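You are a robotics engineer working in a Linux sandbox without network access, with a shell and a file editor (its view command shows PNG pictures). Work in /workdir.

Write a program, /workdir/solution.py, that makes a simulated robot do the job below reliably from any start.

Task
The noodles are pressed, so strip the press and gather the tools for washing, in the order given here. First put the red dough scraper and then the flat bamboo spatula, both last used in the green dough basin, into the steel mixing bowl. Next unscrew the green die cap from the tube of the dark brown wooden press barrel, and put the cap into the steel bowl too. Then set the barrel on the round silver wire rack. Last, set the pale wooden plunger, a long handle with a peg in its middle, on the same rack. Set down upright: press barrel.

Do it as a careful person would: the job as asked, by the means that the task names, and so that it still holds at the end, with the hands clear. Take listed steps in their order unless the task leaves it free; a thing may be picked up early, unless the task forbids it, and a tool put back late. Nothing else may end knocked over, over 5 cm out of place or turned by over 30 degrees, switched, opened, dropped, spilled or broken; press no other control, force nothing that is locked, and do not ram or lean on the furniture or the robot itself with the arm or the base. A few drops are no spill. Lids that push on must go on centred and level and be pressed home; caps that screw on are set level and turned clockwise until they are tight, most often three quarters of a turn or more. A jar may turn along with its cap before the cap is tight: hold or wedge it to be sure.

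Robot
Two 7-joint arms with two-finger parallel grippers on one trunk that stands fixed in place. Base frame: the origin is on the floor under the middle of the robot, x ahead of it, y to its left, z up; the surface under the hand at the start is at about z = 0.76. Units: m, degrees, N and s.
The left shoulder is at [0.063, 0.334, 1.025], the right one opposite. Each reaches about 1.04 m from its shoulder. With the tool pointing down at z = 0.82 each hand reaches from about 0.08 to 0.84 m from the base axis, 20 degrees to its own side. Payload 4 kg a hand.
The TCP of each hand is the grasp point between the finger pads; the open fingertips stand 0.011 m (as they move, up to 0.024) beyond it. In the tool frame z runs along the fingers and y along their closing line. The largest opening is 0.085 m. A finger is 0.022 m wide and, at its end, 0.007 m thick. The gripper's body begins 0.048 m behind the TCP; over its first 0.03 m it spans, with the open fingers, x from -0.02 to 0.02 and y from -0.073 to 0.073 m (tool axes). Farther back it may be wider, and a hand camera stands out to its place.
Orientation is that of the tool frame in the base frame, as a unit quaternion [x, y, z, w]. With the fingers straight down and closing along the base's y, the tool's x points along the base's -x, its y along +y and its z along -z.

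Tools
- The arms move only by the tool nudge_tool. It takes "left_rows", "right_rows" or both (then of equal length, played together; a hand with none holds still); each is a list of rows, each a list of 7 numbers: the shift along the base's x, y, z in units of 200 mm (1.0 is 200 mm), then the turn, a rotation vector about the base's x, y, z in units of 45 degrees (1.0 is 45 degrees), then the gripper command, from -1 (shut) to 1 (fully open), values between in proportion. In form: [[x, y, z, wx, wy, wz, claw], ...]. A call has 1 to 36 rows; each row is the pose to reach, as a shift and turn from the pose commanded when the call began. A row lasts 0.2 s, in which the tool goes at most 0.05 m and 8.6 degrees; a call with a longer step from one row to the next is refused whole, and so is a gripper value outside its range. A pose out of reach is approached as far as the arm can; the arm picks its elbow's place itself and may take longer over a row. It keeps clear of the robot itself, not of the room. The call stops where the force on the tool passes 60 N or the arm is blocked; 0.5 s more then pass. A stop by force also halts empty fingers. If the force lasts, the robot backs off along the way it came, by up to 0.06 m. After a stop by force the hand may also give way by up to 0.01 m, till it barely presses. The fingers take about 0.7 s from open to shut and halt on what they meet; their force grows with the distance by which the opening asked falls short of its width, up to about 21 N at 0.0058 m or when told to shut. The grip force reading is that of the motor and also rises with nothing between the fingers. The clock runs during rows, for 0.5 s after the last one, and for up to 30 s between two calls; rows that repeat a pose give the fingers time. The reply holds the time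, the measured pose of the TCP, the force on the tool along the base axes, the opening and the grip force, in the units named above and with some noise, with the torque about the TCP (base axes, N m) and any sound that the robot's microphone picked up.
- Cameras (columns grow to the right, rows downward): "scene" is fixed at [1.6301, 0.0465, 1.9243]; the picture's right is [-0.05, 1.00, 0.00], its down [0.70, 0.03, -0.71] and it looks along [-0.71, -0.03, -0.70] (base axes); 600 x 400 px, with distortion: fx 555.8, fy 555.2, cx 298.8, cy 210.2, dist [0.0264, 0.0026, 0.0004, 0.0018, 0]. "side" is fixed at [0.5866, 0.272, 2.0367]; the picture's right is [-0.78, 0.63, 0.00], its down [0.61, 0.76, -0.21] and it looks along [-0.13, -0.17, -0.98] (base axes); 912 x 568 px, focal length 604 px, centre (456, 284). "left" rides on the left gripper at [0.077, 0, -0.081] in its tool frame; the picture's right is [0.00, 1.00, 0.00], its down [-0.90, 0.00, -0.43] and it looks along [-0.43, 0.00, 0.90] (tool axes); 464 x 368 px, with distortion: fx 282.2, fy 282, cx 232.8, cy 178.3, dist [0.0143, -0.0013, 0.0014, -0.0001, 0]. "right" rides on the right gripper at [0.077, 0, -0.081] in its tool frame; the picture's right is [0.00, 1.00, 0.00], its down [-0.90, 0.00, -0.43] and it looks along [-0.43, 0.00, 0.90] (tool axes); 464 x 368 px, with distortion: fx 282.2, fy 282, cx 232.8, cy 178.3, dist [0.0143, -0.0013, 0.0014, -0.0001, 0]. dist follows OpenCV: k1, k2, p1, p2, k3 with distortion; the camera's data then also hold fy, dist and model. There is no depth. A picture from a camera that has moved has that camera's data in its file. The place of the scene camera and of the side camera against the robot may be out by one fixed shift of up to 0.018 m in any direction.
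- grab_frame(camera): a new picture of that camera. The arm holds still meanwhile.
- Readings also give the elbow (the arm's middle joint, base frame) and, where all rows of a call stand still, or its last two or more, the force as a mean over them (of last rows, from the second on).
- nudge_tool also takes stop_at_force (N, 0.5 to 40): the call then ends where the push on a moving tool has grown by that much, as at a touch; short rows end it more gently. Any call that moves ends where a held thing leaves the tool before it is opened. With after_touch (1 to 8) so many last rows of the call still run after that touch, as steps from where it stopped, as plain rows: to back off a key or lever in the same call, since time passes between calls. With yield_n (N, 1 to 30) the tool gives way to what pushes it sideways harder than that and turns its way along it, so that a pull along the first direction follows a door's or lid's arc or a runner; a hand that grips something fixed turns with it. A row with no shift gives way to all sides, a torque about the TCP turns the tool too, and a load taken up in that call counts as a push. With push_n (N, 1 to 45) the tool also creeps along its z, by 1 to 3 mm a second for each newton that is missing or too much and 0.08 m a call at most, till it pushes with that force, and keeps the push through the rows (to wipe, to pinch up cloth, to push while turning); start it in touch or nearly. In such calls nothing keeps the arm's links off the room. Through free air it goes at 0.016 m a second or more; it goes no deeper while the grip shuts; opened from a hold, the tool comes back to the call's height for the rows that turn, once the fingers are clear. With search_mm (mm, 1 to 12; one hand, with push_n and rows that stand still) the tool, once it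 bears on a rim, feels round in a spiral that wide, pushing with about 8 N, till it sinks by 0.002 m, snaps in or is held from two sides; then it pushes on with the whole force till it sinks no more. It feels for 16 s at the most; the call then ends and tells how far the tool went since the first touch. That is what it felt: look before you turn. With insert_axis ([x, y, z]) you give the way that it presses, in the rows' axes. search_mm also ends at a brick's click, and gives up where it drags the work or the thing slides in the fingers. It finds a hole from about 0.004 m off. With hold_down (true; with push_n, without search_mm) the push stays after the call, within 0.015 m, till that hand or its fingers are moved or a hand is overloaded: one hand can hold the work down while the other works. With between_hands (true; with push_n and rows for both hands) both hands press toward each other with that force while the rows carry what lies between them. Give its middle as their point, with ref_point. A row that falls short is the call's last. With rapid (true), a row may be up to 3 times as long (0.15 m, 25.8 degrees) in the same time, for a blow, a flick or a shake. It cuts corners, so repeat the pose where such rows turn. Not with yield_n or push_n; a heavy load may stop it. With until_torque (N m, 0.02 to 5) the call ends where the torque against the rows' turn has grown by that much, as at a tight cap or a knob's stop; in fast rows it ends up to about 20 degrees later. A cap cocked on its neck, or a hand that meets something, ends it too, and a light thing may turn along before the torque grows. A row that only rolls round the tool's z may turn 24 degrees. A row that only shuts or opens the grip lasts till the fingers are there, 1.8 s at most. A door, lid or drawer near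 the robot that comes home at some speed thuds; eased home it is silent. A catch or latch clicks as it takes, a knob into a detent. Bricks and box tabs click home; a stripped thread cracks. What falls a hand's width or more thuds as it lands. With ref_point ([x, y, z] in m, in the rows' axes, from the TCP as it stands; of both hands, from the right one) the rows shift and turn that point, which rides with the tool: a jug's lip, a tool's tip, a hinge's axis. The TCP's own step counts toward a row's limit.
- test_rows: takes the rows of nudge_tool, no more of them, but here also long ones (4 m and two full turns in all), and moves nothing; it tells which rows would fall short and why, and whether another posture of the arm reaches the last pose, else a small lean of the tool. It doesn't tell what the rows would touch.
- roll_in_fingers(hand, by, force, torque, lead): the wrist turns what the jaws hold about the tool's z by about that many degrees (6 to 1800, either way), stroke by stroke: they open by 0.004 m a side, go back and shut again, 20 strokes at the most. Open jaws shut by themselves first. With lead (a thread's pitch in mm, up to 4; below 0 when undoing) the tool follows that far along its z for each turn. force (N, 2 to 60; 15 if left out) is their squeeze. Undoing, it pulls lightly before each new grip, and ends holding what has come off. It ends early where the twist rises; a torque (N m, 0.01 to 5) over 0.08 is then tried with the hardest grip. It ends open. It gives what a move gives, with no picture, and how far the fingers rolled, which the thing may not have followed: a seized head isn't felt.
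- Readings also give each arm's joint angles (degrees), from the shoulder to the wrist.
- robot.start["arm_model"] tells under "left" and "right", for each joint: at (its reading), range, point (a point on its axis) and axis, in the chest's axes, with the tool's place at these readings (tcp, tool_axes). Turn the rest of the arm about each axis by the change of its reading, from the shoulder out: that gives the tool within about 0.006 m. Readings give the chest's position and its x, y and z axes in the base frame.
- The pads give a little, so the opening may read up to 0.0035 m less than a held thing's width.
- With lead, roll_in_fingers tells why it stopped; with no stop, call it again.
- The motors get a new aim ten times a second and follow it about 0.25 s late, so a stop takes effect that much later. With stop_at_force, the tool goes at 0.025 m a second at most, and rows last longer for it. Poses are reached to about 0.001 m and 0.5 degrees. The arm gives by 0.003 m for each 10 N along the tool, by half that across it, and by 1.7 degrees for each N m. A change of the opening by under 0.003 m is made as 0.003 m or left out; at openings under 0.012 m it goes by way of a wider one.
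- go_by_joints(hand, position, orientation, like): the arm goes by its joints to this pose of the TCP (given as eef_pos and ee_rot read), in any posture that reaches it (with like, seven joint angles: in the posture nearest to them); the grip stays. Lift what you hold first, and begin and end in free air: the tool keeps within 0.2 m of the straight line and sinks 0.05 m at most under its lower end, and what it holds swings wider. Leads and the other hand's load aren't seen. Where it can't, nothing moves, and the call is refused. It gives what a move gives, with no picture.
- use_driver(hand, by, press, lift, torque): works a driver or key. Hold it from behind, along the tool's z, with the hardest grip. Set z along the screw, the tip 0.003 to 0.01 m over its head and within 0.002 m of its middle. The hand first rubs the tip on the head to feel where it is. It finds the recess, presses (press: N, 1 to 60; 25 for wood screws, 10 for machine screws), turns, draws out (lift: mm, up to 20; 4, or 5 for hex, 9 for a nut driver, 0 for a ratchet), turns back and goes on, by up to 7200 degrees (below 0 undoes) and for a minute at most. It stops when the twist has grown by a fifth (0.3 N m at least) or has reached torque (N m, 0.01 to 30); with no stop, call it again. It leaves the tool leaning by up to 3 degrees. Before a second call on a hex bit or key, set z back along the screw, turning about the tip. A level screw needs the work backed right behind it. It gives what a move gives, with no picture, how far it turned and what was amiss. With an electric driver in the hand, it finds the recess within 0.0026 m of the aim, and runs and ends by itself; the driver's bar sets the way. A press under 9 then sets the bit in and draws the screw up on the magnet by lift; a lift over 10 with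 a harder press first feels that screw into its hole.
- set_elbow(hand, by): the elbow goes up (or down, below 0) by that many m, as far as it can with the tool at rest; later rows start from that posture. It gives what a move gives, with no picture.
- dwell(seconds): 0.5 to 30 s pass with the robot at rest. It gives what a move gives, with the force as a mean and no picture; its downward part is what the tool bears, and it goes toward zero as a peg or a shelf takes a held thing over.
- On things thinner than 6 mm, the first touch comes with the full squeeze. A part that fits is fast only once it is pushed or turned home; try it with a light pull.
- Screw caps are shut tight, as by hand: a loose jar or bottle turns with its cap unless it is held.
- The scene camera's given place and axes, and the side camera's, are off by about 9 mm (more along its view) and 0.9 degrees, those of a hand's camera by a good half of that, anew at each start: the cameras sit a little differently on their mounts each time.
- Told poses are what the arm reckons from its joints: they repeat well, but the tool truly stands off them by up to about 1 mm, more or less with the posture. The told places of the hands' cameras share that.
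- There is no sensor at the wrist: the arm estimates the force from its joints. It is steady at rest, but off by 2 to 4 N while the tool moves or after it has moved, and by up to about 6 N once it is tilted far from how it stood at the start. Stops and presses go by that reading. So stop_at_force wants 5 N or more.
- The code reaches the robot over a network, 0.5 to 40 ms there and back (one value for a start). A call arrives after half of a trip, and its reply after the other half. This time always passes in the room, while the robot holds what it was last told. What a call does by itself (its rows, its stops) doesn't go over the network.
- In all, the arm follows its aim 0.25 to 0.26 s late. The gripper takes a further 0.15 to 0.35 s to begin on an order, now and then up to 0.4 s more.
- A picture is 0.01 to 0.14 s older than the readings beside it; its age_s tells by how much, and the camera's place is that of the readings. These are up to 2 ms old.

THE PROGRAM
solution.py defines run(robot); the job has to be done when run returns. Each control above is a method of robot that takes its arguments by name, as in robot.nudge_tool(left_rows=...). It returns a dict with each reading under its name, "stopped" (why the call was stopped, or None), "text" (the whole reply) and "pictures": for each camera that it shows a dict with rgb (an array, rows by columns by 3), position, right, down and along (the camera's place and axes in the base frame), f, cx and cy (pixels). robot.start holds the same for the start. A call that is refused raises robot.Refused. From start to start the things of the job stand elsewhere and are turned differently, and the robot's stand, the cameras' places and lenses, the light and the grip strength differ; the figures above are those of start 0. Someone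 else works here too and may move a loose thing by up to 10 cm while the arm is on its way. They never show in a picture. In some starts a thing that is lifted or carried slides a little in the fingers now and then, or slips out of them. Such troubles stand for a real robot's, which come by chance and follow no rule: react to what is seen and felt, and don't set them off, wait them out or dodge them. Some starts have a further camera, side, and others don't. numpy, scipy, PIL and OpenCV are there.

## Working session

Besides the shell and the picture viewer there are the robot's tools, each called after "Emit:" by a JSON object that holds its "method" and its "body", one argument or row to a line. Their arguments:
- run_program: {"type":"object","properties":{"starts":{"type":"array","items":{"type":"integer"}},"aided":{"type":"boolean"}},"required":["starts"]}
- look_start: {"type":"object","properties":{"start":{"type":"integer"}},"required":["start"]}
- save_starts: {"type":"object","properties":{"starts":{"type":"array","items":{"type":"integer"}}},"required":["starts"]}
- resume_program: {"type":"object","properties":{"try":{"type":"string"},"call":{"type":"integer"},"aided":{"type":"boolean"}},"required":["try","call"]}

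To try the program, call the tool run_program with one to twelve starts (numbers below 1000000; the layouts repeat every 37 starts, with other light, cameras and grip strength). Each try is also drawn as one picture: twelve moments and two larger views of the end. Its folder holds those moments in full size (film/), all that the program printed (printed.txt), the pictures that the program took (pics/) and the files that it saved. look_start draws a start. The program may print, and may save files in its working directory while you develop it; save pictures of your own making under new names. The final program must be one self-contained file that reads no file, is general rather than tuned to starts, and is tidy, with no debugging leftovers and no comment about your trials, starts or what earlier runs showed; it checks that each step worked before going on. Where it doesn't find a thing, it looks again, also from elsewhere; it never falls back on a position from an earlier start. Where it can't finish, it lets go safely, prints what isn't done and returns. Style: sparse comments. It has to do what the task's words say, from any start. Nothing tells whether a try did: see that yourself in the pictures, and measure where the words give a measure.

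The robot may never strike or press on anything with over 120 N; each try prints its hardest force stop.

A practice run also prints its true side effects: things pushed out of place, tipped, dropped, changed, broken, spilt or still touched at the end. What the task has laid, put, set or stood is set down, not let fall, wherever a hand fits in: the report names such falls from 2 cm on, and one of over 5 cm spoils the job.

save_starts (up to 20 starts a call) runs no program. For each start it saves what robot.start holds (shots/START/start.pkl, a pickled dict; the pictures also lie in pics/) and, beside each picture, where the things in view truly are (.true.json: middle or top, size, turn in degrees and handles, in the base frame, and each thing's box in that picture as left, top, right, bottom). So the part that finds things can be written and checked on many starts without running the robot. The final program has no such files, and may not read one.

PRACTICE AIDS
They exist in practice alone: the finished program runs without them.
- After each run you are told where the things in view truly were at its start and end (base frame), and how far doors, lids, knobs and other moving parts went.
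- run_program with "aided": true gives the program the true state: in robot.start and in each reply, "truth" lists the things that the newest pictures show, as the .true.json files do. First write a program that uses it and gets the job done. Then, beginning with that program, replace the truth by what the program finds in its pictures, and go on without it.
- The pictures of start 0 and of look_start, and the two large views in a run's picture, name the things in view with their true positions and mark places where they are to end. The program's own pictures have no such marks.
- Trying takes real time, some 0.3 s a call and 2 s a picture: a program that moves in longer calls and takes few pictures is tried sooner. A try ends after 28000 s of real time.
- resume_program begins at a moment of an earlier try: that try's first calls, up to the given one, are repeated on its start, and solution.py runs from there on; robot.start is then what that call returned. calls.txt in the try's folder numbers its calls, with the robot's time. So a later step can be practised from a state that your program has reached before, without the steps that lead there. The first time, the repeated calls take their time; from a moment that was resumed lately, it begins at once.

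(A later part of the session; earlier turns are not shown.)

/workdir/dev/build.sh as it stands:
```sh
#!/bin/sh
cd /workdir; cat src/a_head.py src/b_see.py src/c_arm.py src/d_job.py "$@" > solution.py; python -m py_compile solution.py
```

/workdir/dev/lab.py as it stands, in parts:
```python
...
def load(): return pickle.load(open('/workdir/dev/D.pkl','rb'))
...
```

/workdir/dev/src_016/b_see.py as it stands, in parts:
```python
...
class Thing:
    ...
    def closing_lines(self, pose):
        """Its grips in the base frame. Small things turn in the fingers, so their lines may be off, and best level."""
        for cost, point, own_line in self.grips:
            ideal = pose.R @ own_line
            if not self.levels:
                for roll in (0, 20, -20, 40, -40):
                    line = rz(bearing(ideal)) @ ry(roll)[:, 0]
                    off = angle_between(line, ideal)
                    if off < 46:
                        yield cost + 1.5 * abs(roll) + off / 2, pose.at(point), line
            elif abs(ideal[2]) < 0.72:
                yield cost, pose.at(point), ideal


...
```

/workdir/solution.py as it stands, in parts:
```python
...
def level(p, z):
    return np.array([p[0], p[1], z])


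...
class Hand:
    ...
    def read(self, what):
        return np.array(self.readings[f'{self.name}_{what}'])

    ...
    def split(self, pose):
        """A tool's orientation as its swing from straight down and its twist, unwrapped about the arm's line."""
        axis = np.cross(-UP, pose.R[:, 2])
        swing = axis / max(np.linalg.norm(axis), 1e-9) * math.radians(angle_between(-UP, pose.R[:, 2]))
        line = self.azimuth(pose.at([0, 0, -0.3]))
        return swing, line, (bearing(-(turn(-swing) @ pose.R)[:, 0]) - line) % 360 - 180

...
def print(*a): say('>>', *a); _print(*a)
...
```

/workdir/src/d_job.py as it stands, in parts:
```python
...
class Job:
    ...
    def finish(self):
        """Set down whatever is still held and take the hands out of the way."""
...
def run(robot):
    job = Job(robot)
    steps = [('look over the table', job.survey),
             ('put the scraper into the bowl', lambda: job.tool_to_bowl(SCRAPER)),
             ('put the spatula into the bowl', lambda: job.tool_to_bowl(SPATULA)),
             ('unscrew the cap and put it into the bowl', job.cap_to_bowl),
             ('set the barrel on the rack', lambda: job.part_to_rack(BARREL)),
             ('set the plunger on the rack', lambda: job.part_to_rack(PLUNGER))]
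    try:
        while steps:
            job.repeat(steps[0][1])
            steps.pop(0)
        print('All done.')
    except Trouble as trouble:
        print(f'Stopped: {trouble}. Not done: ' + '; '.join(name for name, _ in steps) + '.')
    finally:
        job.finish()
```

```bash
cd /workdir; for r in runs/018_*; do echo == $r; grep -E '!!|>>|elbow|slant 25' $r/debug.txt | cut -c1-200; done
```

```text
== runs/018_start24
[103 172s] !! jump left [ 0.45 -0.03  1.  ] [ 54.  20.   3.  97.  20.  45. 130.]
[103 172s]   elbow left [ -97.  -27. -129.   96.  -14.   44.  162.] [ 54.  20.   3.  97.  20.  45. 130.]
[107 181s]   shut left z 0.7890 slant 25 w 0.0288 [ 63  41  16 112  29  10 113] off [-116.   -1.   35.]
[205 369s] >> All done.
[206 373s] >> calls 206 end; cpu 34 s
== runs/018_start28
[106 166s]   shut left z 0.7882 slant 25 w 0.0289 [ 45  67 -52  71  80  70  75] off [-118.    1.   35.]
[182 317s] >> All done.
[183 320s] >> calls 183 end; cpu 32 s
== runs/018_start29
[58 101s]   elbow left [-58. -38. -49. 121. -38.  76.  44.] [  0. -15. -29. 122.  -7.  57.  -2.]
[107 178s]   shut left z 0.7888 slant 25 w 0.0287 [ 30  44 -37 121  97  35  65] off [-118.    1.   35.]
[204 372s] >> All done.
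[205 375s] >> calls 205 end; cpu 34 s
== runs/018_start4
[121 196s] !! jump left [ 0.44 -0.18  1.  ] [ 62.  35.   1.  71.  20.  58. 126.]
[121 196s]   elbow left [ -99.  -40. -138.   70.  -14.   57.  150.] [ 62.  35.   1.  71.  20.  58. 126.]
[125 205s]   shut left z 0.7889 slant 25 w 0.0288 [ 67  50   8  86  26  29 112] off [-116.   -1.   34.]
[204 369s]   elbow right [-21.  44. -68.  72.  46.  75. -23.] [  0.  30. -19.  73.  10.  64.   0.]
[224 394s] >> All done.
[225 398s] >> calls 225 end; cpu 40 s
== runs/018_start7
[103 173s] !! jump left [ 0.38 -0.18  1.  ] [ 71.  36.   3.  71.  24.  67. 103.]
[103 173s]   elbow left [ -90.  -42. -134.   69.   -8.   64.  126.] [ 71.  36.   3.  71.  24.  67. 103.]
[107 182s]   shut left z 0.7883 slant 25 w 0.0292 [74 51  7 85 29 40 88] off [-115.    0.   33.]
[183 336s] >> All done.
[184 340s] >> calls 184 end; cpu 32 s
== runs/018_start8
[121 195s] !! jump left [ 0.33 -0.17  1.  ] [ 76.  29.   5.  81.  22.  59. 109.]
[121 195s]   elbow left [ -81.  -36. -131.   80.  -10.   57.  135.] [ 76.  29.   5.  81.  22.  59. 109.]
[125 204s]   shut left z 0.7891 slant 25 w 0.0288 [81 46 12 96 28 29 95] off [-117.    0.   35.]
[223 385s] >> All done.
[224 389s] >> calls 224 end; cpu 38 s
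```

```bash
cd /workdir; python - <<'E'
p='src/d_job.py'; s=open(p).read()
old="""    except Trouble as trouble:
        print(f'Stopped: {trouble}. Not done: ' + '; '.join(name for name, _ in steps) + '.')
    finally:
        job.finish()
"""
new="""    except Exception as trouble:  # whatever it is, the hands must still let go
        print(f'Stopped: {trouble}. Not done: ' + '; '.join(name for name, _ in steps) + '.')
    job.finish()
"""
assert old in s; s=s.replace(old,new)
open(p,'w').write(s)
p='src/b_see.py'; s=open(p).read()
old='''"""Its grips in the base frame. Small things turn in the fingers, so their lines may be off, and best level."""'''
new='''"""Its grips in the base frame; a small thing turns in the fingers, so a more level line will do for it."""'''
assert old in s; s=s.replace(old,new)
open(p,'w').write(s)
E
dev/build.sh; awk 'length>120' solution.py | wc -l; wc -l solution.py
python - <<'E'
import ast,re,collections
s=open('/workdir/solution.py').read(); t=ast.parse(s)
defs=set()
for n in ast.walk(t):
    if isinstance(n,(ast.FunctionDef,ast.ClassDef)): defs.add(n.name)
    if isinstance(n,ast.Name) and isinstance(n.ctx,ast.Store): defs.add(n.id)
    if isinstance(n,ast.Attribute) and isinstance(n.ctx,ast.Store): defs.add(n.attr)
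    if isinstance(n,ast.arg): defs.add(n.arg)
    if isinstance(n,ast.alias): defs.add(n.asname or n.name)
uses=collections.Counter()
for n in ast.walk(t):
    if isinstance(n,ast.Name) and isinstance(n.ctx,ast.Load): uses[n.id]+=1
    if isinstance(n,ast.Attribute) and isinstance(n.ctx,ast.Load): uses[n.attr]+=1
print('unused:',[d for d in defs if not uses[d]])
print([l for l in s.split('\n') if re.search(r'open\(|pickle|truth|debug|trial|start \d',l)])
import pickle,glob,json,numpy as np
zs=set();cs=set()
for d in glob.glob('/workdir/shots/*/'):
    st=pickle.load(open(d+'start.pkl','rb')); cs.add(tuple(np.round(st['chest position'],2)))
    for f in glob.glob(d+'**/*scene*.true.json',recursive=True):
        j=json.load(open(f)); j=j.get('things',j) if isinstance(j,dict) else j
        for th in j:
            if 'barrel' in th['name'] and 'centre' in th: zs.add(th['centre'][2])
print(len(glob.glob('/workdir/shots/*/')),zs,cs)
E
cp -r src dev/src_019
```

```text
0
1280 solution.py
unused: ['_', 'run', '__init__']
[]
37 {0.807} {(np.float64(0.0), np.float64(-0.0), np.float64(1.02))}
```

Emit:
{"method": "run_program", "body": {
  "starts": [200,201,202,203,204,205,206,207,208,209,210,211]
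}}

```text
start 200: the program ran to its end; ended at 335 s after 183 calls; force stops 0; side effects: none; picture: runs/019_start200/film.png
truly, at the start (base frame, m): dough scraper middle [0.43, 0.488, 0.86], turned -142.0 degrees; steel mixing bowl middle [0.34, 0.1, 0.822], turned -90.0 degrees; bamboo spatula middle [0.257, 0.411, 0.855], turned 99.0 degrees; noodle press barrel middle [0.462, -0.225, 0.807], turned -10.0 degrees; die cap middle [0.462, -0.225, 0.851], turned -10.0 degrees; steaming rack top [0.46, -0.538, 0.81], turned 91.0 degrees; noodle press plunger middle [0.873, -0.092, 0.817], turned 124.0 degrees; dough basin middle [0.35, 0.443, 0.835], turned -90.0 degrees
truly, at the end (base frame, m): dough scraper middle [0.358, 0.106, 0.773], turned 89.0 degrees; steel mixing bowl middle [0.34, 0.1, 0.822], turned -90.0 degrees; bamboo spatula middle [0.359, 0.099, 0.806], turned 88.0 degrees; noodle press barrel middle [0.421, -0.58, 0.857], turned -60.0 degrees; die cap middle [0.306, 0.099, 0.77], turned 155.0 degrees; steaming rack top [0.46, -0.538, 0.81], turned 91.0 degrees; noodle press plunger middle [0.502, -0.499, 0.867], turned 120.0 degrees; dough basin middle [0.35, 0.443, 0.835], turned -90.0 degrees; steaming rack middle [0.46, -0.538, 0.786], turned 91.0 degrees; cassava dough middle [0.347, 0.436, 0.809]
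All done.

start 201: the program ran to its end; ended at 376 s after 221 calls; force stops 0; side effects: none; picture: runs/019_start201/film.png
truly, at the start (base frame, m): dough scraper middle [0.53, 0.488, 0.86], turned -142.0 degrees; steel mixing bowl middle [0.44, 0.1, 0.822], turned -90.0 degrees; bamboo spatula middle [0.357, 0.411, 0.855], turned 99.0 degrees; noodle press barrel middle [0.575, -0.129, 0.807], turned 8.0 degrees; die cap middle [0.575, -0.129, 0.851], turned 8.0 degrees; steaming rack top [0.573, -0.476, 0.81], turned -79.0 degrees; noodle press plunger middle [0.993, -0.193, 0.817], turned 43.0 degrees; steaming rack middle [0.573, -0.476, 0.786], turned -79.0 degrees; dough basin middle [0.45, 0.443, 0.835], turned -90.0 degrees; cassava dough middle [0.447, 0.436, 0.809]
truly, at the end (base frame, m): dough scraper middle [0.464, 0.104, 0.773], turned 83.0 degrees; steel mixing bowl middle [0.44, 0.1, 0.822], turned -90.0 degrees; bamboo spatula middle [0.442, 0.093, 0.804], turned 85.0 degrees; noodle press barrel middle [0.533, -0.516, 0.857], turned -40.0 degrees; die cap middle [0.407, 0.099, 0.77], turned 167.0 degrees; steaming rack top [0.573, -0.476, 0.81], turned -79.0 degrees; noodle press plunger middle [0.611, -0.436, 0.867], turned -40.0 degrees; dough basin middle [0.45, 0.443, 0.835], turned -90.0 degrees; cassava dough middle [0.447, 0.436, 0.809]; steaming rack middle [0.573, -0.476, 0.786], turned -79.0 degrees
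Trying again: the fingers missed the barrel
All done.

start 202: the program ran to its end; ended at 381 s after 223 calls; force stops 0; side effects: none; picture: runs/019_start202/film.png
truly, at the start (base frame, m): dough scraper middle [0.479, 0.538, 0.86], turned -142.0 degrees; steel mixing bowl middle [0.39, 0.15, 0.822], turned -90.0 degrees; bamboo spatula middle [0.307, 0.461, 0.855], turned 99.0 degrees; noodle press barrel middle [0.559, -0.112, 0.807], turned -133.0 degrees; die cap middle [0.559, -0.112, 0.851], turned -133.0 degrees; steaming rack top [0.508, -0.491, 0.81], turned -174.0 degrees; noodle press plunger middle [0.937, -0.174, 0.817], turned 18.0 degrees; steaming rack middle [0.508, -0.491, 0.786], turned -174.0 degrees
truly, at the end (base frame, m): dough scraper middle [0.412, 0.155, 0.773], turned 82.0 degrees; steel mixing bowl middle [0.39, 0.15, 0.822], turned -90.0 degrees; bamboo spatula middle [0.388, 0.149, 0.804], turned 80.0 degrees; noodle press barrel middle [0.469, -0.53, 0.857], turned 142.0 degrees; die cap middle [0.358, 0.15, 0.77], turned 38.0 degrees; steaming rack top [0.508, -0.491, 0.81], turned -173.0 degrees; noodle press plunger middle [0.547, -0.45, 0.867], turned -40.0 degrees; dough basin middle [0.4, 0.493, 0.835], turned -90.0 degrees; cassava dough middle [0.397, 0.486, 0.809]; steaming rack middle [0.508, -0.491, 0.786], turned -173.0 degrees
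All done.

start 203: the program ran to its end; ended at 390 s after 221 calls; force stops 0; side effects: none; picture: runs/019_start203/film.png
truly, at the start (base frame, m): dough scraper middle [0.58, 0.438, 0.86], turned -142.0 degrees; steel mixing bowl middle [0.49, 0.05, 0.822], turned -90.0 degrees; bamboo spatula middle [0.407, 0.361, 0.855], turned 99.0 degrees; noodle press barrel middle [0.644, -0.228, 0.807], turned -175.0 degrees; die cap middle [0.644, -0.228, 0.851], turned -175.0 degrees; steaming rack top [0.524, -0.59, 0.81], turned 172.0 degrees; noodle press plunger middle [0.926, -0.078, 0.817], turned 118.0 degrees
truly, at the end (base frame, m): dough scraper middle [0.512, 0.054, 0.773], turned 82.0 degrees; steel mixing bowl middle [0.491, 0.051, 0.822], turned -89.0 degrees; bamboo spatula middle [0.489, 0.052, 0.807], turned 84.0 degrees; noodle press barrel middle [0.483, -0.628, 0.857], turned 140.0 degrees; die cap middle [0.458, 0.053, 0.77], turned -20.0 degrees; steaming rack top [0.524, -0.59, 0.81], turned 172.0 degrees; noodle press plunger middle [0.563, -0.55, 0.867], turned 140.0 degrees; dough basin middle [0.5, 0.393, 0.835], turned -90.0 degrees; cassava dough middle [0.496, 0.386, 0.808]; steaming rack middle [0.524, -0.59, 0.786], turned 172.0 degrees
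All done.

start 204: the program ran to its end; ended at 382 s after 220 calls; force stops 0; side effects: none; picture: runs/019_start204/film.png
truly, at the start (base frame, m): dough scraper middle [0.579, 0.438, 0.86], turned -142.0 degrees; steel mixing bowl middle [0.49, 0.05, 0.822], turned -90.0 degrees; bamboo spatula middle [0.407, 0.361, 0.855], turned 99.0 degrees; noodle press barrel middle [0.5, -0.24, 0.807], turned -11.0 degrees; die cap middle [0.5, -0.24, 0.851], turned -11.0 degrees; steaming rack top [0.641, -0.576, 0.81], turned 11.0 degrees; noodle press plunger middle [0.915, -0.14, 0.817], turned 10.0 degrees; dough basin middle [0.5, 0.393, 0.835], turned -90.0 degrees; cassava dough middle [0.497, 0.386, 0.809]
truly, at the end (base frame, m): dough scraper middle [0.512, 0.053, 0.773], turned 83.0 degrees; steel mixing bowl middle [0.49, 0.05, 0.822], turned -90.0 degrees; bamboo spatula middle [0.485, 0.049, 0.804], turned 82.0 degrees; noodle press barrel middle [0.642, -0.635, 0.857], turned 0.0 degrees; die cap middle [0.457, 0.05, 0.77], turned 157.0 degrees; steaming rack top [0.641, -0.576, 0.81], turned 11.0 degrees; noodle press plunger middle [0.64, -0.518, 0.867], turned 0.0 degrees; dough basin middle [0.5, 0.393, 0.835], turned -90.0 degrees; cassava dough middle [0.497, 0.386, 0.809]; steaming rack middle [0.641, -0.576, 0.786], turned 11.0 degrees
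Trying again: the barrel may have moved
All done.

start 205: the program ran to its end; ended at 361 s after 204 calls; force stops 0; side effects: none; picture: runs/019_start205/film.png
truly, at the start (base frame, m): dough scraper middle [0.48, 0.538, 0.86], turned -142.0 degrees; steel mixing bowl middle [0.39, 0.15, 0.822], turned -90.0 degrees; bamboo spatula middle [0.307, 0.461, 0.855], turned 99.0 degrees; noodle press barrel middle [0.503, -0.106, 0.807], turned 24.0 degrees; die cap middle [0.503, -0.106, 0.851], turned 24.0 degrees; steaming rack top [0.534, -0.446, 0.81], turned 90.0 degrees; noodle press plunger middle [0.87, -0.12, 0.817], turned -86.0 degrees; steaming rack middle [0.534, -0.446, 0.786], turned 90.0 degrees; dough basin middle [0.4, 0.493, 0.835], turned -90.0 degrees
truly, at the end (base frame, m): dough scraper middle [0.407, 0.154, 0.773], turned 89.0 degrees; steel mixing bowl middle [0.39, 0.15, 0.822], turned -90.0 degrees; bamboo spatula middle [0.406, 0.149, 0.806], turned 89.0 degrees; noodle press barrel middle [0.495, -0.489, 0.857], turned -40.0 degrees; die cap middle [0.358, 0.158, 0.77], turned 148.0 degrees; steaming rack top [0.534, -0.446, 0.81], turned 90.0 degrees; noodle press plunger middle [0.574, -0.406, 0.867], turned -40.0 degrees; dough basin middle [0.4, 0.493, 0.835], turned -90.0 degrees; cassava dough middle [0.397, 0.486, 0.809]; steaming rack middle [0.534, -0.446, 0.786], turned 90.0 degrees
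All done.

start 206: the program ran to its end; ended at 385 s after 222 calls; force stops 0; side effects: none; picture: runs/019_start206/film.png
truly, at the start (base frame, m): dough scraper middle [0.53, 0.488, 0.86], turned -142.0 degrees; steel mixing bowl middle [0.44, 0.1, 0.822], turned -90.0 degrees; bamboo spatula middle [0.357, 0.411, 0.855], turned 99.0 degrees; noodle press barrel middle [0.618, -0.163, 0.807], turned -156.0 degrees; die cap middle [0.618, -0.163, 0.851], turned -156.0 degrees; steaming rack top [0.653, -0.539, 0.81], turned 7.0 degrees; noodle press plunger middle [0.908, -0.046, 0.817], turned -36.0 degrees
truly, at the end (base frame, m): dough scraper middle [0.46, 0.107, 0.773], turned 88.0 degrees; steel mixing bowl middle [0.44, 0.1, 0.822], turned -90.0 degrees; bamboo spatula middle [0.458, 0.099, 0.806], turned 88.0 degrees; noodle press barrel middle [0.692, -0.5, 0.857], turned 140.0 degrees; die cap middle [0.406, 0.101, 0.77], turned -25.0 degrees; steaming rack top [0.653, -0.539, 0.81], turned 7.0 degrees; noodle press plunger middle [0.611, -0.578, 0.867], turned -40.0 degrees; dough basin middle [0.45, 0.443, 0.835], turned -90.0 degrees; cassava dough middle [0.447, 0.436, 0.809]; steaming rack middle [0.653, -0.539, 0.786], turned 7.0 degrees
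All done.

start 207: the program ran to its end; ended at 346 s after 198 calls; force stops 0; side effects: none; picture: runs/019_start207/film.png
truly, at the start (base frame, m): dough scraper middle [0.58, 0.538, 0.86], turned -142.0 degrees; steel mixing bowl middle [0.468, 0.138, 0.822], turned -179.0 degrees; bamboo spatula middle [0.407, 0.461, 0.855], turned 99.0 degrees; noodle press barrel middle [0.581, -0.176, 0.807], turned 174.0 degrees; die cap middle [0.581, -0.176, 0.851], turned 174.0 degrees; steaming rack top [0.628, -0.499, 0.81], turned -2.0 degrees; noodle press plunger middle [0.877, -0.215, 0.817], turned -168.0 degrees; dough basin middle [0.5, 0.493, 0.835], turned -90.0 degrees; cassava dough middle [0.497, 0.486, 0.809]
truly, at the end (base frame, m): dough scraper middle [0.486, 0.142, 0.773], turned 83.0 degrees; steel mixing bowl middle [0.468, 0.138, 0.822], turned -180.0 degrees; bamboo spatula middle [0.487, 0.136, 0.806], turned 84.0 degrees; noodle press barrel middle [0.589, -0.541, 0.857], turned 140.0 degrees; die cap middle [0.435, 0.146, 0.77], turned -42.0 degrees; steaming rack top [0.628, -0.499, 0.81], turned -2.0 degrees; noodle press plunger middle [0.669, -0.459, 0.867], turned 140.0 degrees; dough basin middle [0.5, 0.493, 0.835], turned -90.0 degrees; cassava dough middle [0.497, 0.486, 0.809]; steaming rack middle [0.628, -0.499, 0.786], turned -2.0 degrees
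Trying again: the barrel may have moved
All done.

start 208: the program ran to its end; ended at 368 s after 213 calls; force stops 0; side effects: none; picture: runs/019_start208/film.png
truly, at the start (base frame, m): dough scraper middle [0.48, 0.438, 0.86], turned -142.0 degrees; steel mixing bowl middle [0.39, 0.05, 0.822], turned -90.0 degrees; bamboo spatula middle [0.307, 0.361, 0.855], turned 99.0 degrees; noodle press barrel middle [0.497, -0.249, 0.807], turned -177.0 degrees; die cap middle [0.497, -0.249, 0.851], turned -177.0 degrees; steaming rack top [0.517, -0.578, 0.81], turned 85.0 degrees; noodle press plunger middle [0.882, -0.124, 0.817], turned 95.0 degrees; top mesh mat of the pile middle [0.685, 0.229, 0.765], its own corners [[0.568, 0.366, 0.765], [0.575, 0.117, 0.764], [0.815, 0.118, 0.764], [0.852, 0.331, 0.765]], 100% lying open; mesh steaming mat middle [0.693, 0.293, 0.764], its own corners [[0.589, 0.436, 0.764], [0.555, 0.159, 0.763], [0.854, 0.177, 0.764], [0.851, 0.377, 0.764]], 100% lying open
truly, at the end (base frame, m): dough scraper middle [0.409, 0.055, 0.773], turned 89.0 degrees; steel mixing bowl middle [0.39, 0.05, 0.822], turned -90.0 degrees; bamboo spatula middle [0.407, 0.049, 0.806], turned 88.0 degrees; noodle press barrel middle [0.481, -0.622, 0.857], turned 140.0 degrees; die cap middle [0.36, 0.057, 0.77], turned -42.0 degrees; steaming rack top [0.517, -0.578, 0.81], turned 85.0 degrees; noodle press plunger middle [0.558, -0.538, 0.867], turned 136.0 degrees; dough basin middle [0.4, 0.393, 0.835], turned -90.0 degrees; cassava dough middle [0.397, 0.386, 0.809]; steaming rack middle [0.517, -0.578, 0.786], turned 85.0 degrees
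All done.

start 209: the program ran to its end; ended at 365 s after 205 calls; force stops 0; side effects: none; picture: runs/019_start209/film.png
truly, at the start (base frame, m): dough scraper middle [0.53, 0.588, 0.86], turned -142.0 degrees; steel mixing bowl middle [0.44, 0.2, 0.822], turned -90.0 degrees; bamboo spatula middle [0.357, 0.511, 0.855], turned 99.0 degrees; noodle press barrel middle [0.569, -0.056, 0.807], turned -13.0 degrees; die cap middle [0.569, -0.056, 0.851], turned -13.0 degrees; steaming rack top [0.655, -0.453, 0.81], turned 3.0 degrees; noodle press plunger middle [0.907, -0.058, 0.817], turned 32.0 degrees
truly, at the end (base frame, m): dough scraper middle [0.458, 0.205, 0.773], turned 90.0 degrees; steel mixing bowl middle [0.44, 0.2, 0.822], turned -89.0 degrees; bamboo spatula middle [0.451, 0.201, 0.805], turned -91.0 degrees; noodle press barrel middle [0.694, -0.495, 0.857], turned -123.0 degrees; die cap middle [0.41, 0.207, 0.77], turned 123.0 degrees; steaming rack top [0.655, -0.453, 0.81], turned 3.0 degrees; noodle press plunger middle [0.615, -0.415, 0.867], turned 60.0 degrees; dough basin middle [0.45, 0.543, 0.835], turned -90.0 degrees; cassava dough middle [0.447, 0.536, 0.808]; steaming rack middle [0.655, -0.453, 0.786], turned 3.0 degrees
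truly, parts that move: dial turns from 0 (shut) to 355 (open) degrees: 0 at the start, 0 to 0 on the way, 0 at the end
All done.

start 210: the program ran to its end; ended at 329 s after 184 calls; force stops 0; side effects: none; picture: runs/019_start210/film.png
truly, at the start (base frame, m): dough scraper middle [0.58, 0.538, 0.86], turned -142.0 degrees; steel mixing bowl middle [0.49, 0.15, 0.822], turned -90.0 degrees; bamboo spatula middle [0.407, 0.461, 0.855], turned 99.0 degrees; noodle press barrel middle [0.591, -0.144, 0.807], turned -178.0 degrees; die cap middle [0.591, -0.144, 0.851], turned -178.0 degrees; steaming rack top [0.671, -0.426, 0.81], turned -6.0 degrees; noodle press plunger middle [0.843, 0.002, 0.817], turned 91.0 degrees; dough basin middle [0.5, 0.493, 0.835], turned -90.0 degrees
truly, at the end (base frame, m): dough scraper middle [0.509, 0.157, 0.773], turned 88.0 degrees; steel mixing bowl middle [0.49, 0.15, 0.822], turned -90.0 degrees; bamboo spatula middle [0.506, 0.151, 0.806], turned -92.0 degrees; noodle press barrel middle [0.671, -0.488, 0.857], turned 180.0 degrees; die cap middle [0.458, 0.161, 0.77], turned -33.0 degrees; steaming rack top [0.671, -0.426, 0.81], turned -6.0 degrees; noodle press plunger middle [0.628, -0.387, 0.867], turned 0.0 degrees; dough basin middle [0.5, 0.493, 0.835], turned -90.0 degrees; cassava dough middle [0.497, 0.486, 0.808]; steaming rack middle [0.671, -0.426, 0.786], turned -6.0 degrees
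All done.

start 211: the program ran to its end; ended at 367 s after 206 calls; force stops 0; side effects: none; picture: runs/019_start211/film.png
truly, at the start (base frame, m): dough scraper middle [0.429, 0.588, 0.86], turned -142.0 degrees; steel mixing bowl middle [0.34, 0.2, 0.822], turned -90.0 degrees; bamboo spatula middle [0.257, 0.511, 0.855], turned 99.0 degrees; noodle press barrel middle [0.523, -0.117, 0.807], turned -179.0 degrees; die cap middle [0.523, -0.117, 0.851], turned -179.0 degrees; steaming rack top [0.538, -0.412, 0.81], turned -99.0 degrees; noodle press plunger middle [0.954, -0.069, 0.817], turned -54.0 degrees
truly, at the end (base frame, m): dough scraper middle [0.358, 0.208, 0.773], turned 88.0 degrees; steel mixing bowl middle [0.34, 0.2, 0.822], turned -90.0 degrees; bamboo spatula middle [0.356, 0.2, 0.806], turned -91.0 degrees; noodle press barrel middle [0.499, -0.451, 0.857], turned 140.0 degrees; die cap middle [0.306, 0.201, 0.77], turned -25.0 degrees; steaming rack top [0.538, -0.412, 0.81], turned -99.0 degrees; noodle press plunger middle [0.578, -0.37, 0.867], turned -40.0 degrees; dough basin middle [0.35, 0.543, 0.835], turned -90.0 degrees; cassava dough middle [0.346, 0.536, 0.809]; steaming rack middle [0.538, -0.412, 0.786], turned -99.0 degrees; raw noodle nest middle [0.457, -0.728, 0.77]
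All done.
```

View /workdir/runs/019_start201/film.png

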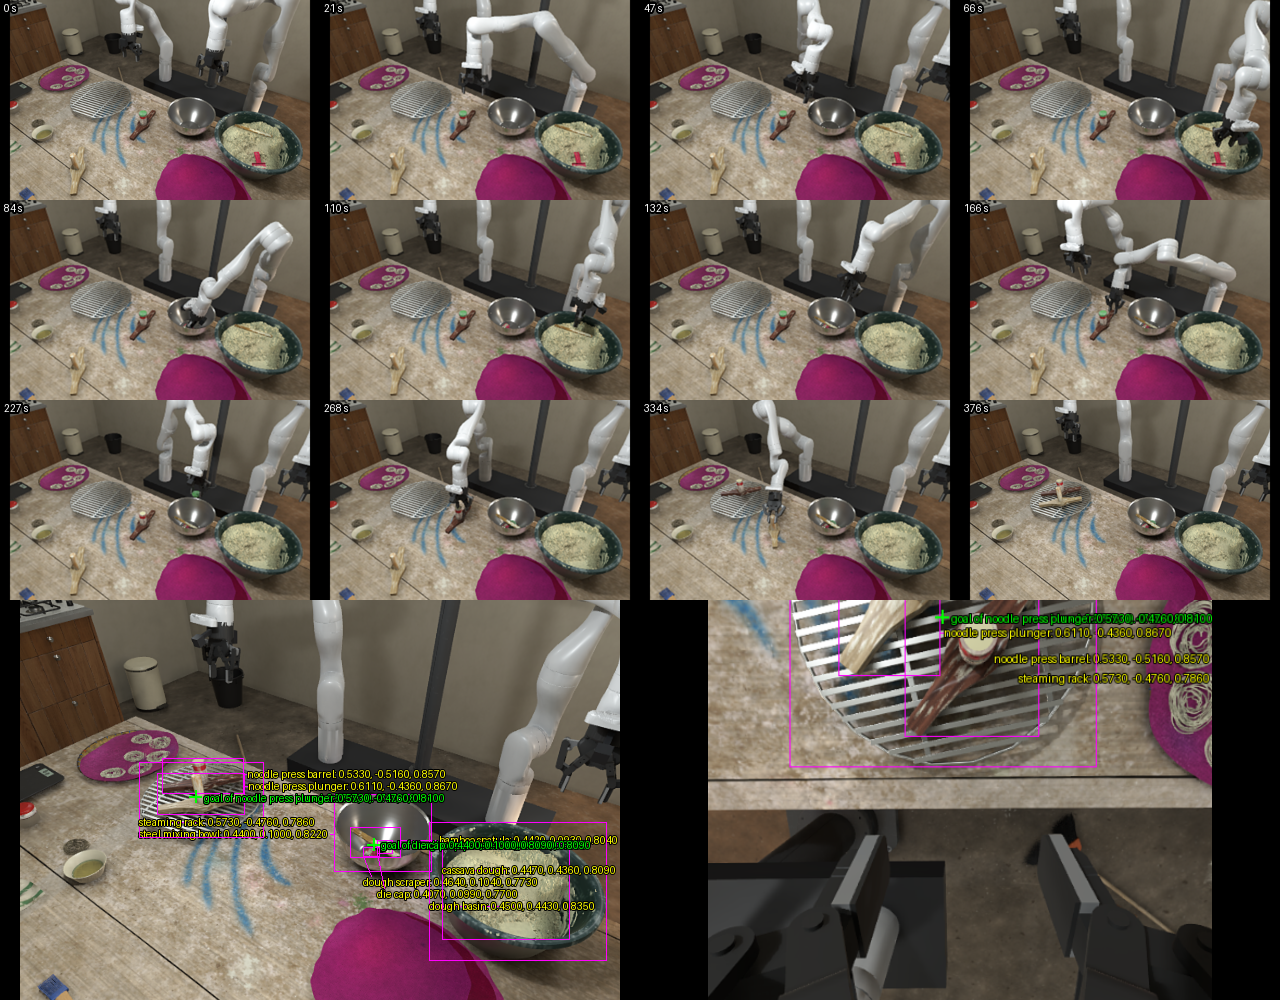

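```bash
cd /workdir; ls runs/019_start201 runs/019_start201/film; sed -n 120,165p runs/019_start201/calls.txt | tr '\n' ';'; ls runs/019_start201/pics | tr '\n' ' ' | cut -c1-1500
```

```text
runs/019_start201:
calls.txt
film
film.png
pics
printed.txt
solution.py

runs/019_start201/film:
00_0s.png
01_21s.png
02_47s.png
03_66s.png
04_84s.png
05_110s.png
06_132s.png
07_166s.png
08_227s.png
09_268s.png
10_334s.png
11_376s.png
120 226.8 s nudge_tool;121 226.8 s grab_frame;122 228.0 s nudge_tool;123 229.1 s nudge_tool;124 233.8 s nudge_tool;125 235.0 s nudge_tool;126 235.9 s nudge_tool;127 237.2 s nudge_tool;128 241.0 s nudge_tool;129 241.0 s grab_frame;130 242.3 s nudge_tool;131 242.4 s grab_frame;132 243.8 s nudge_tool;133 243.9 s grab_frame;134 249.6 s nudge_tool;135 249.6 s grab_frame;136 252.9 s nudge_tool;137 253.0 s grab_frame;138 254.3 s nudge_tool;139 254.3 s grab_frame;140 257.5 s nudge_tool;141 259.1 s nudge_tool;142 260.0 s nudge_tool;143 260.0 s grab_frame;144 261.0 s nudge_tool;145 264.1 s nudge_tool;146 265.9 s nudge_tool;147 267.2 s nudge_tool;148 268.1 s nudge_tool;149 269.0 s nudge_tool;150 272.7 s nudge_tool;151 272.8 s grab_frame;152 276.0 s nudge_tool;153 276.0 s grab_frame;154 278.1 s nudge_tool;155 278.1 s grab_frame;156 281.7 s nudge_tool;157 283.0 s nudge_tool;158 284.0 s nudge_tool;159 284.0 s grab_frame;160 285.0 s nudge_tool;161 288.1 s nudge_tool;162 289.9 s nudge_tool;163 291.2 s nudge_tool;164 293.7 s nudge_tool;165 294.5 s nudge_tool;000_left.json 000_left.png 000_right.json 000_right.png 000_scene.json 000_scene.png 000_side.json 000_side.png 008_left.json 008_left.png 010_left.json 010_left.png 013_left.json 013_left.png 015_left.json 015_left.png 018_left.json 018_left.png 022_right.json 022_right.png 024_right.json 024_right.png 026_right.json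 026_right.png 029_right.json 029_right.png 031_right.json 031_right.png 034_right.json 034_right.png 038_left.json 038_left.png 040_left.json 040_left.png 042_left.json 042_left.png 045_left.json 045_left.png 047_left.json 047_left.png 052_left.json 052_left.png 060_left.json 060_left.png 070_left.json 070_left.png 072_left.json 072_left.png 074_left.json 074_left.png 077_left.json 077_left.png 079_left.json 079_left.png 081_left.json 081_left.png 083_left.json 083_left.png 086_left.json 086_left.png 091_left.json 091_left.png 099_left.json 099_left.png 109_left.json 109_left.png 111_left.json 111_left.png 113_left.json 113_left.png 117_right.json 117_right.png 119_right.json 119_right.png 127_right.json 127_right.png 133_right.json 133_right.png 148_right.json 148_right.png 157_right.json 157_right.png 159_right.json 159_right.png 161_right.json 161_right.png 163_right.json 163_right.png 165_right.json 165_right.png 168_right.json 168_right.png 172_right.json 172_right.png 181_right.json 181_right.png 183_right.json 183_right.png 185_right.json 185_right.png 190_right.json 190_right.png 203_right.json 203_right.png 205_right.json 205_right.png 207_right.json 20
```

```bash
cd /workdir; python - <<'E'
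import cv2,glob,json,numpy as np
fs=sorted(glob.glob('runs/019_start201/pics/*_right.png'))
sel=[f for f in fs if 163<=int(f.split('/')[-1][:3])<=190]
ims=[]
for f in sel:
    im=cv2.imread(f); j=json.load(open(f[:-4]+'.json'))
    cv2.putText(im,f.split('/')[-1][:3]+' '+str(np.round(j.get('position'),3)),(5,20),0,0.55,(0,255,255),2); ims.append(im)
while len(ims)%4: ims.append(np.zeros_like(ims[0]))
cv2.imwrite('dev/m1.png',cv2.resize(np.vstack([np.hstack(ims[i:i+4]) for i in range(0,len(ims),4)]),None,fx=.8,fy=.8))
print(sel)
E
```

```text
['runs/019_start201/pics/163_right.png', 'runs/019_start201/pics/165_right.png', 'runs/019_start201/pics/168_right.png', 'runs/019_start201/pics/172_right.png', 'runs/019_start201/pics/181_right.png', 'runs/019_start201/pics/183_right.png', 'runs/019_start201/pics/185_right.png', 'runs/019_start201/pics/190_right.png']
```

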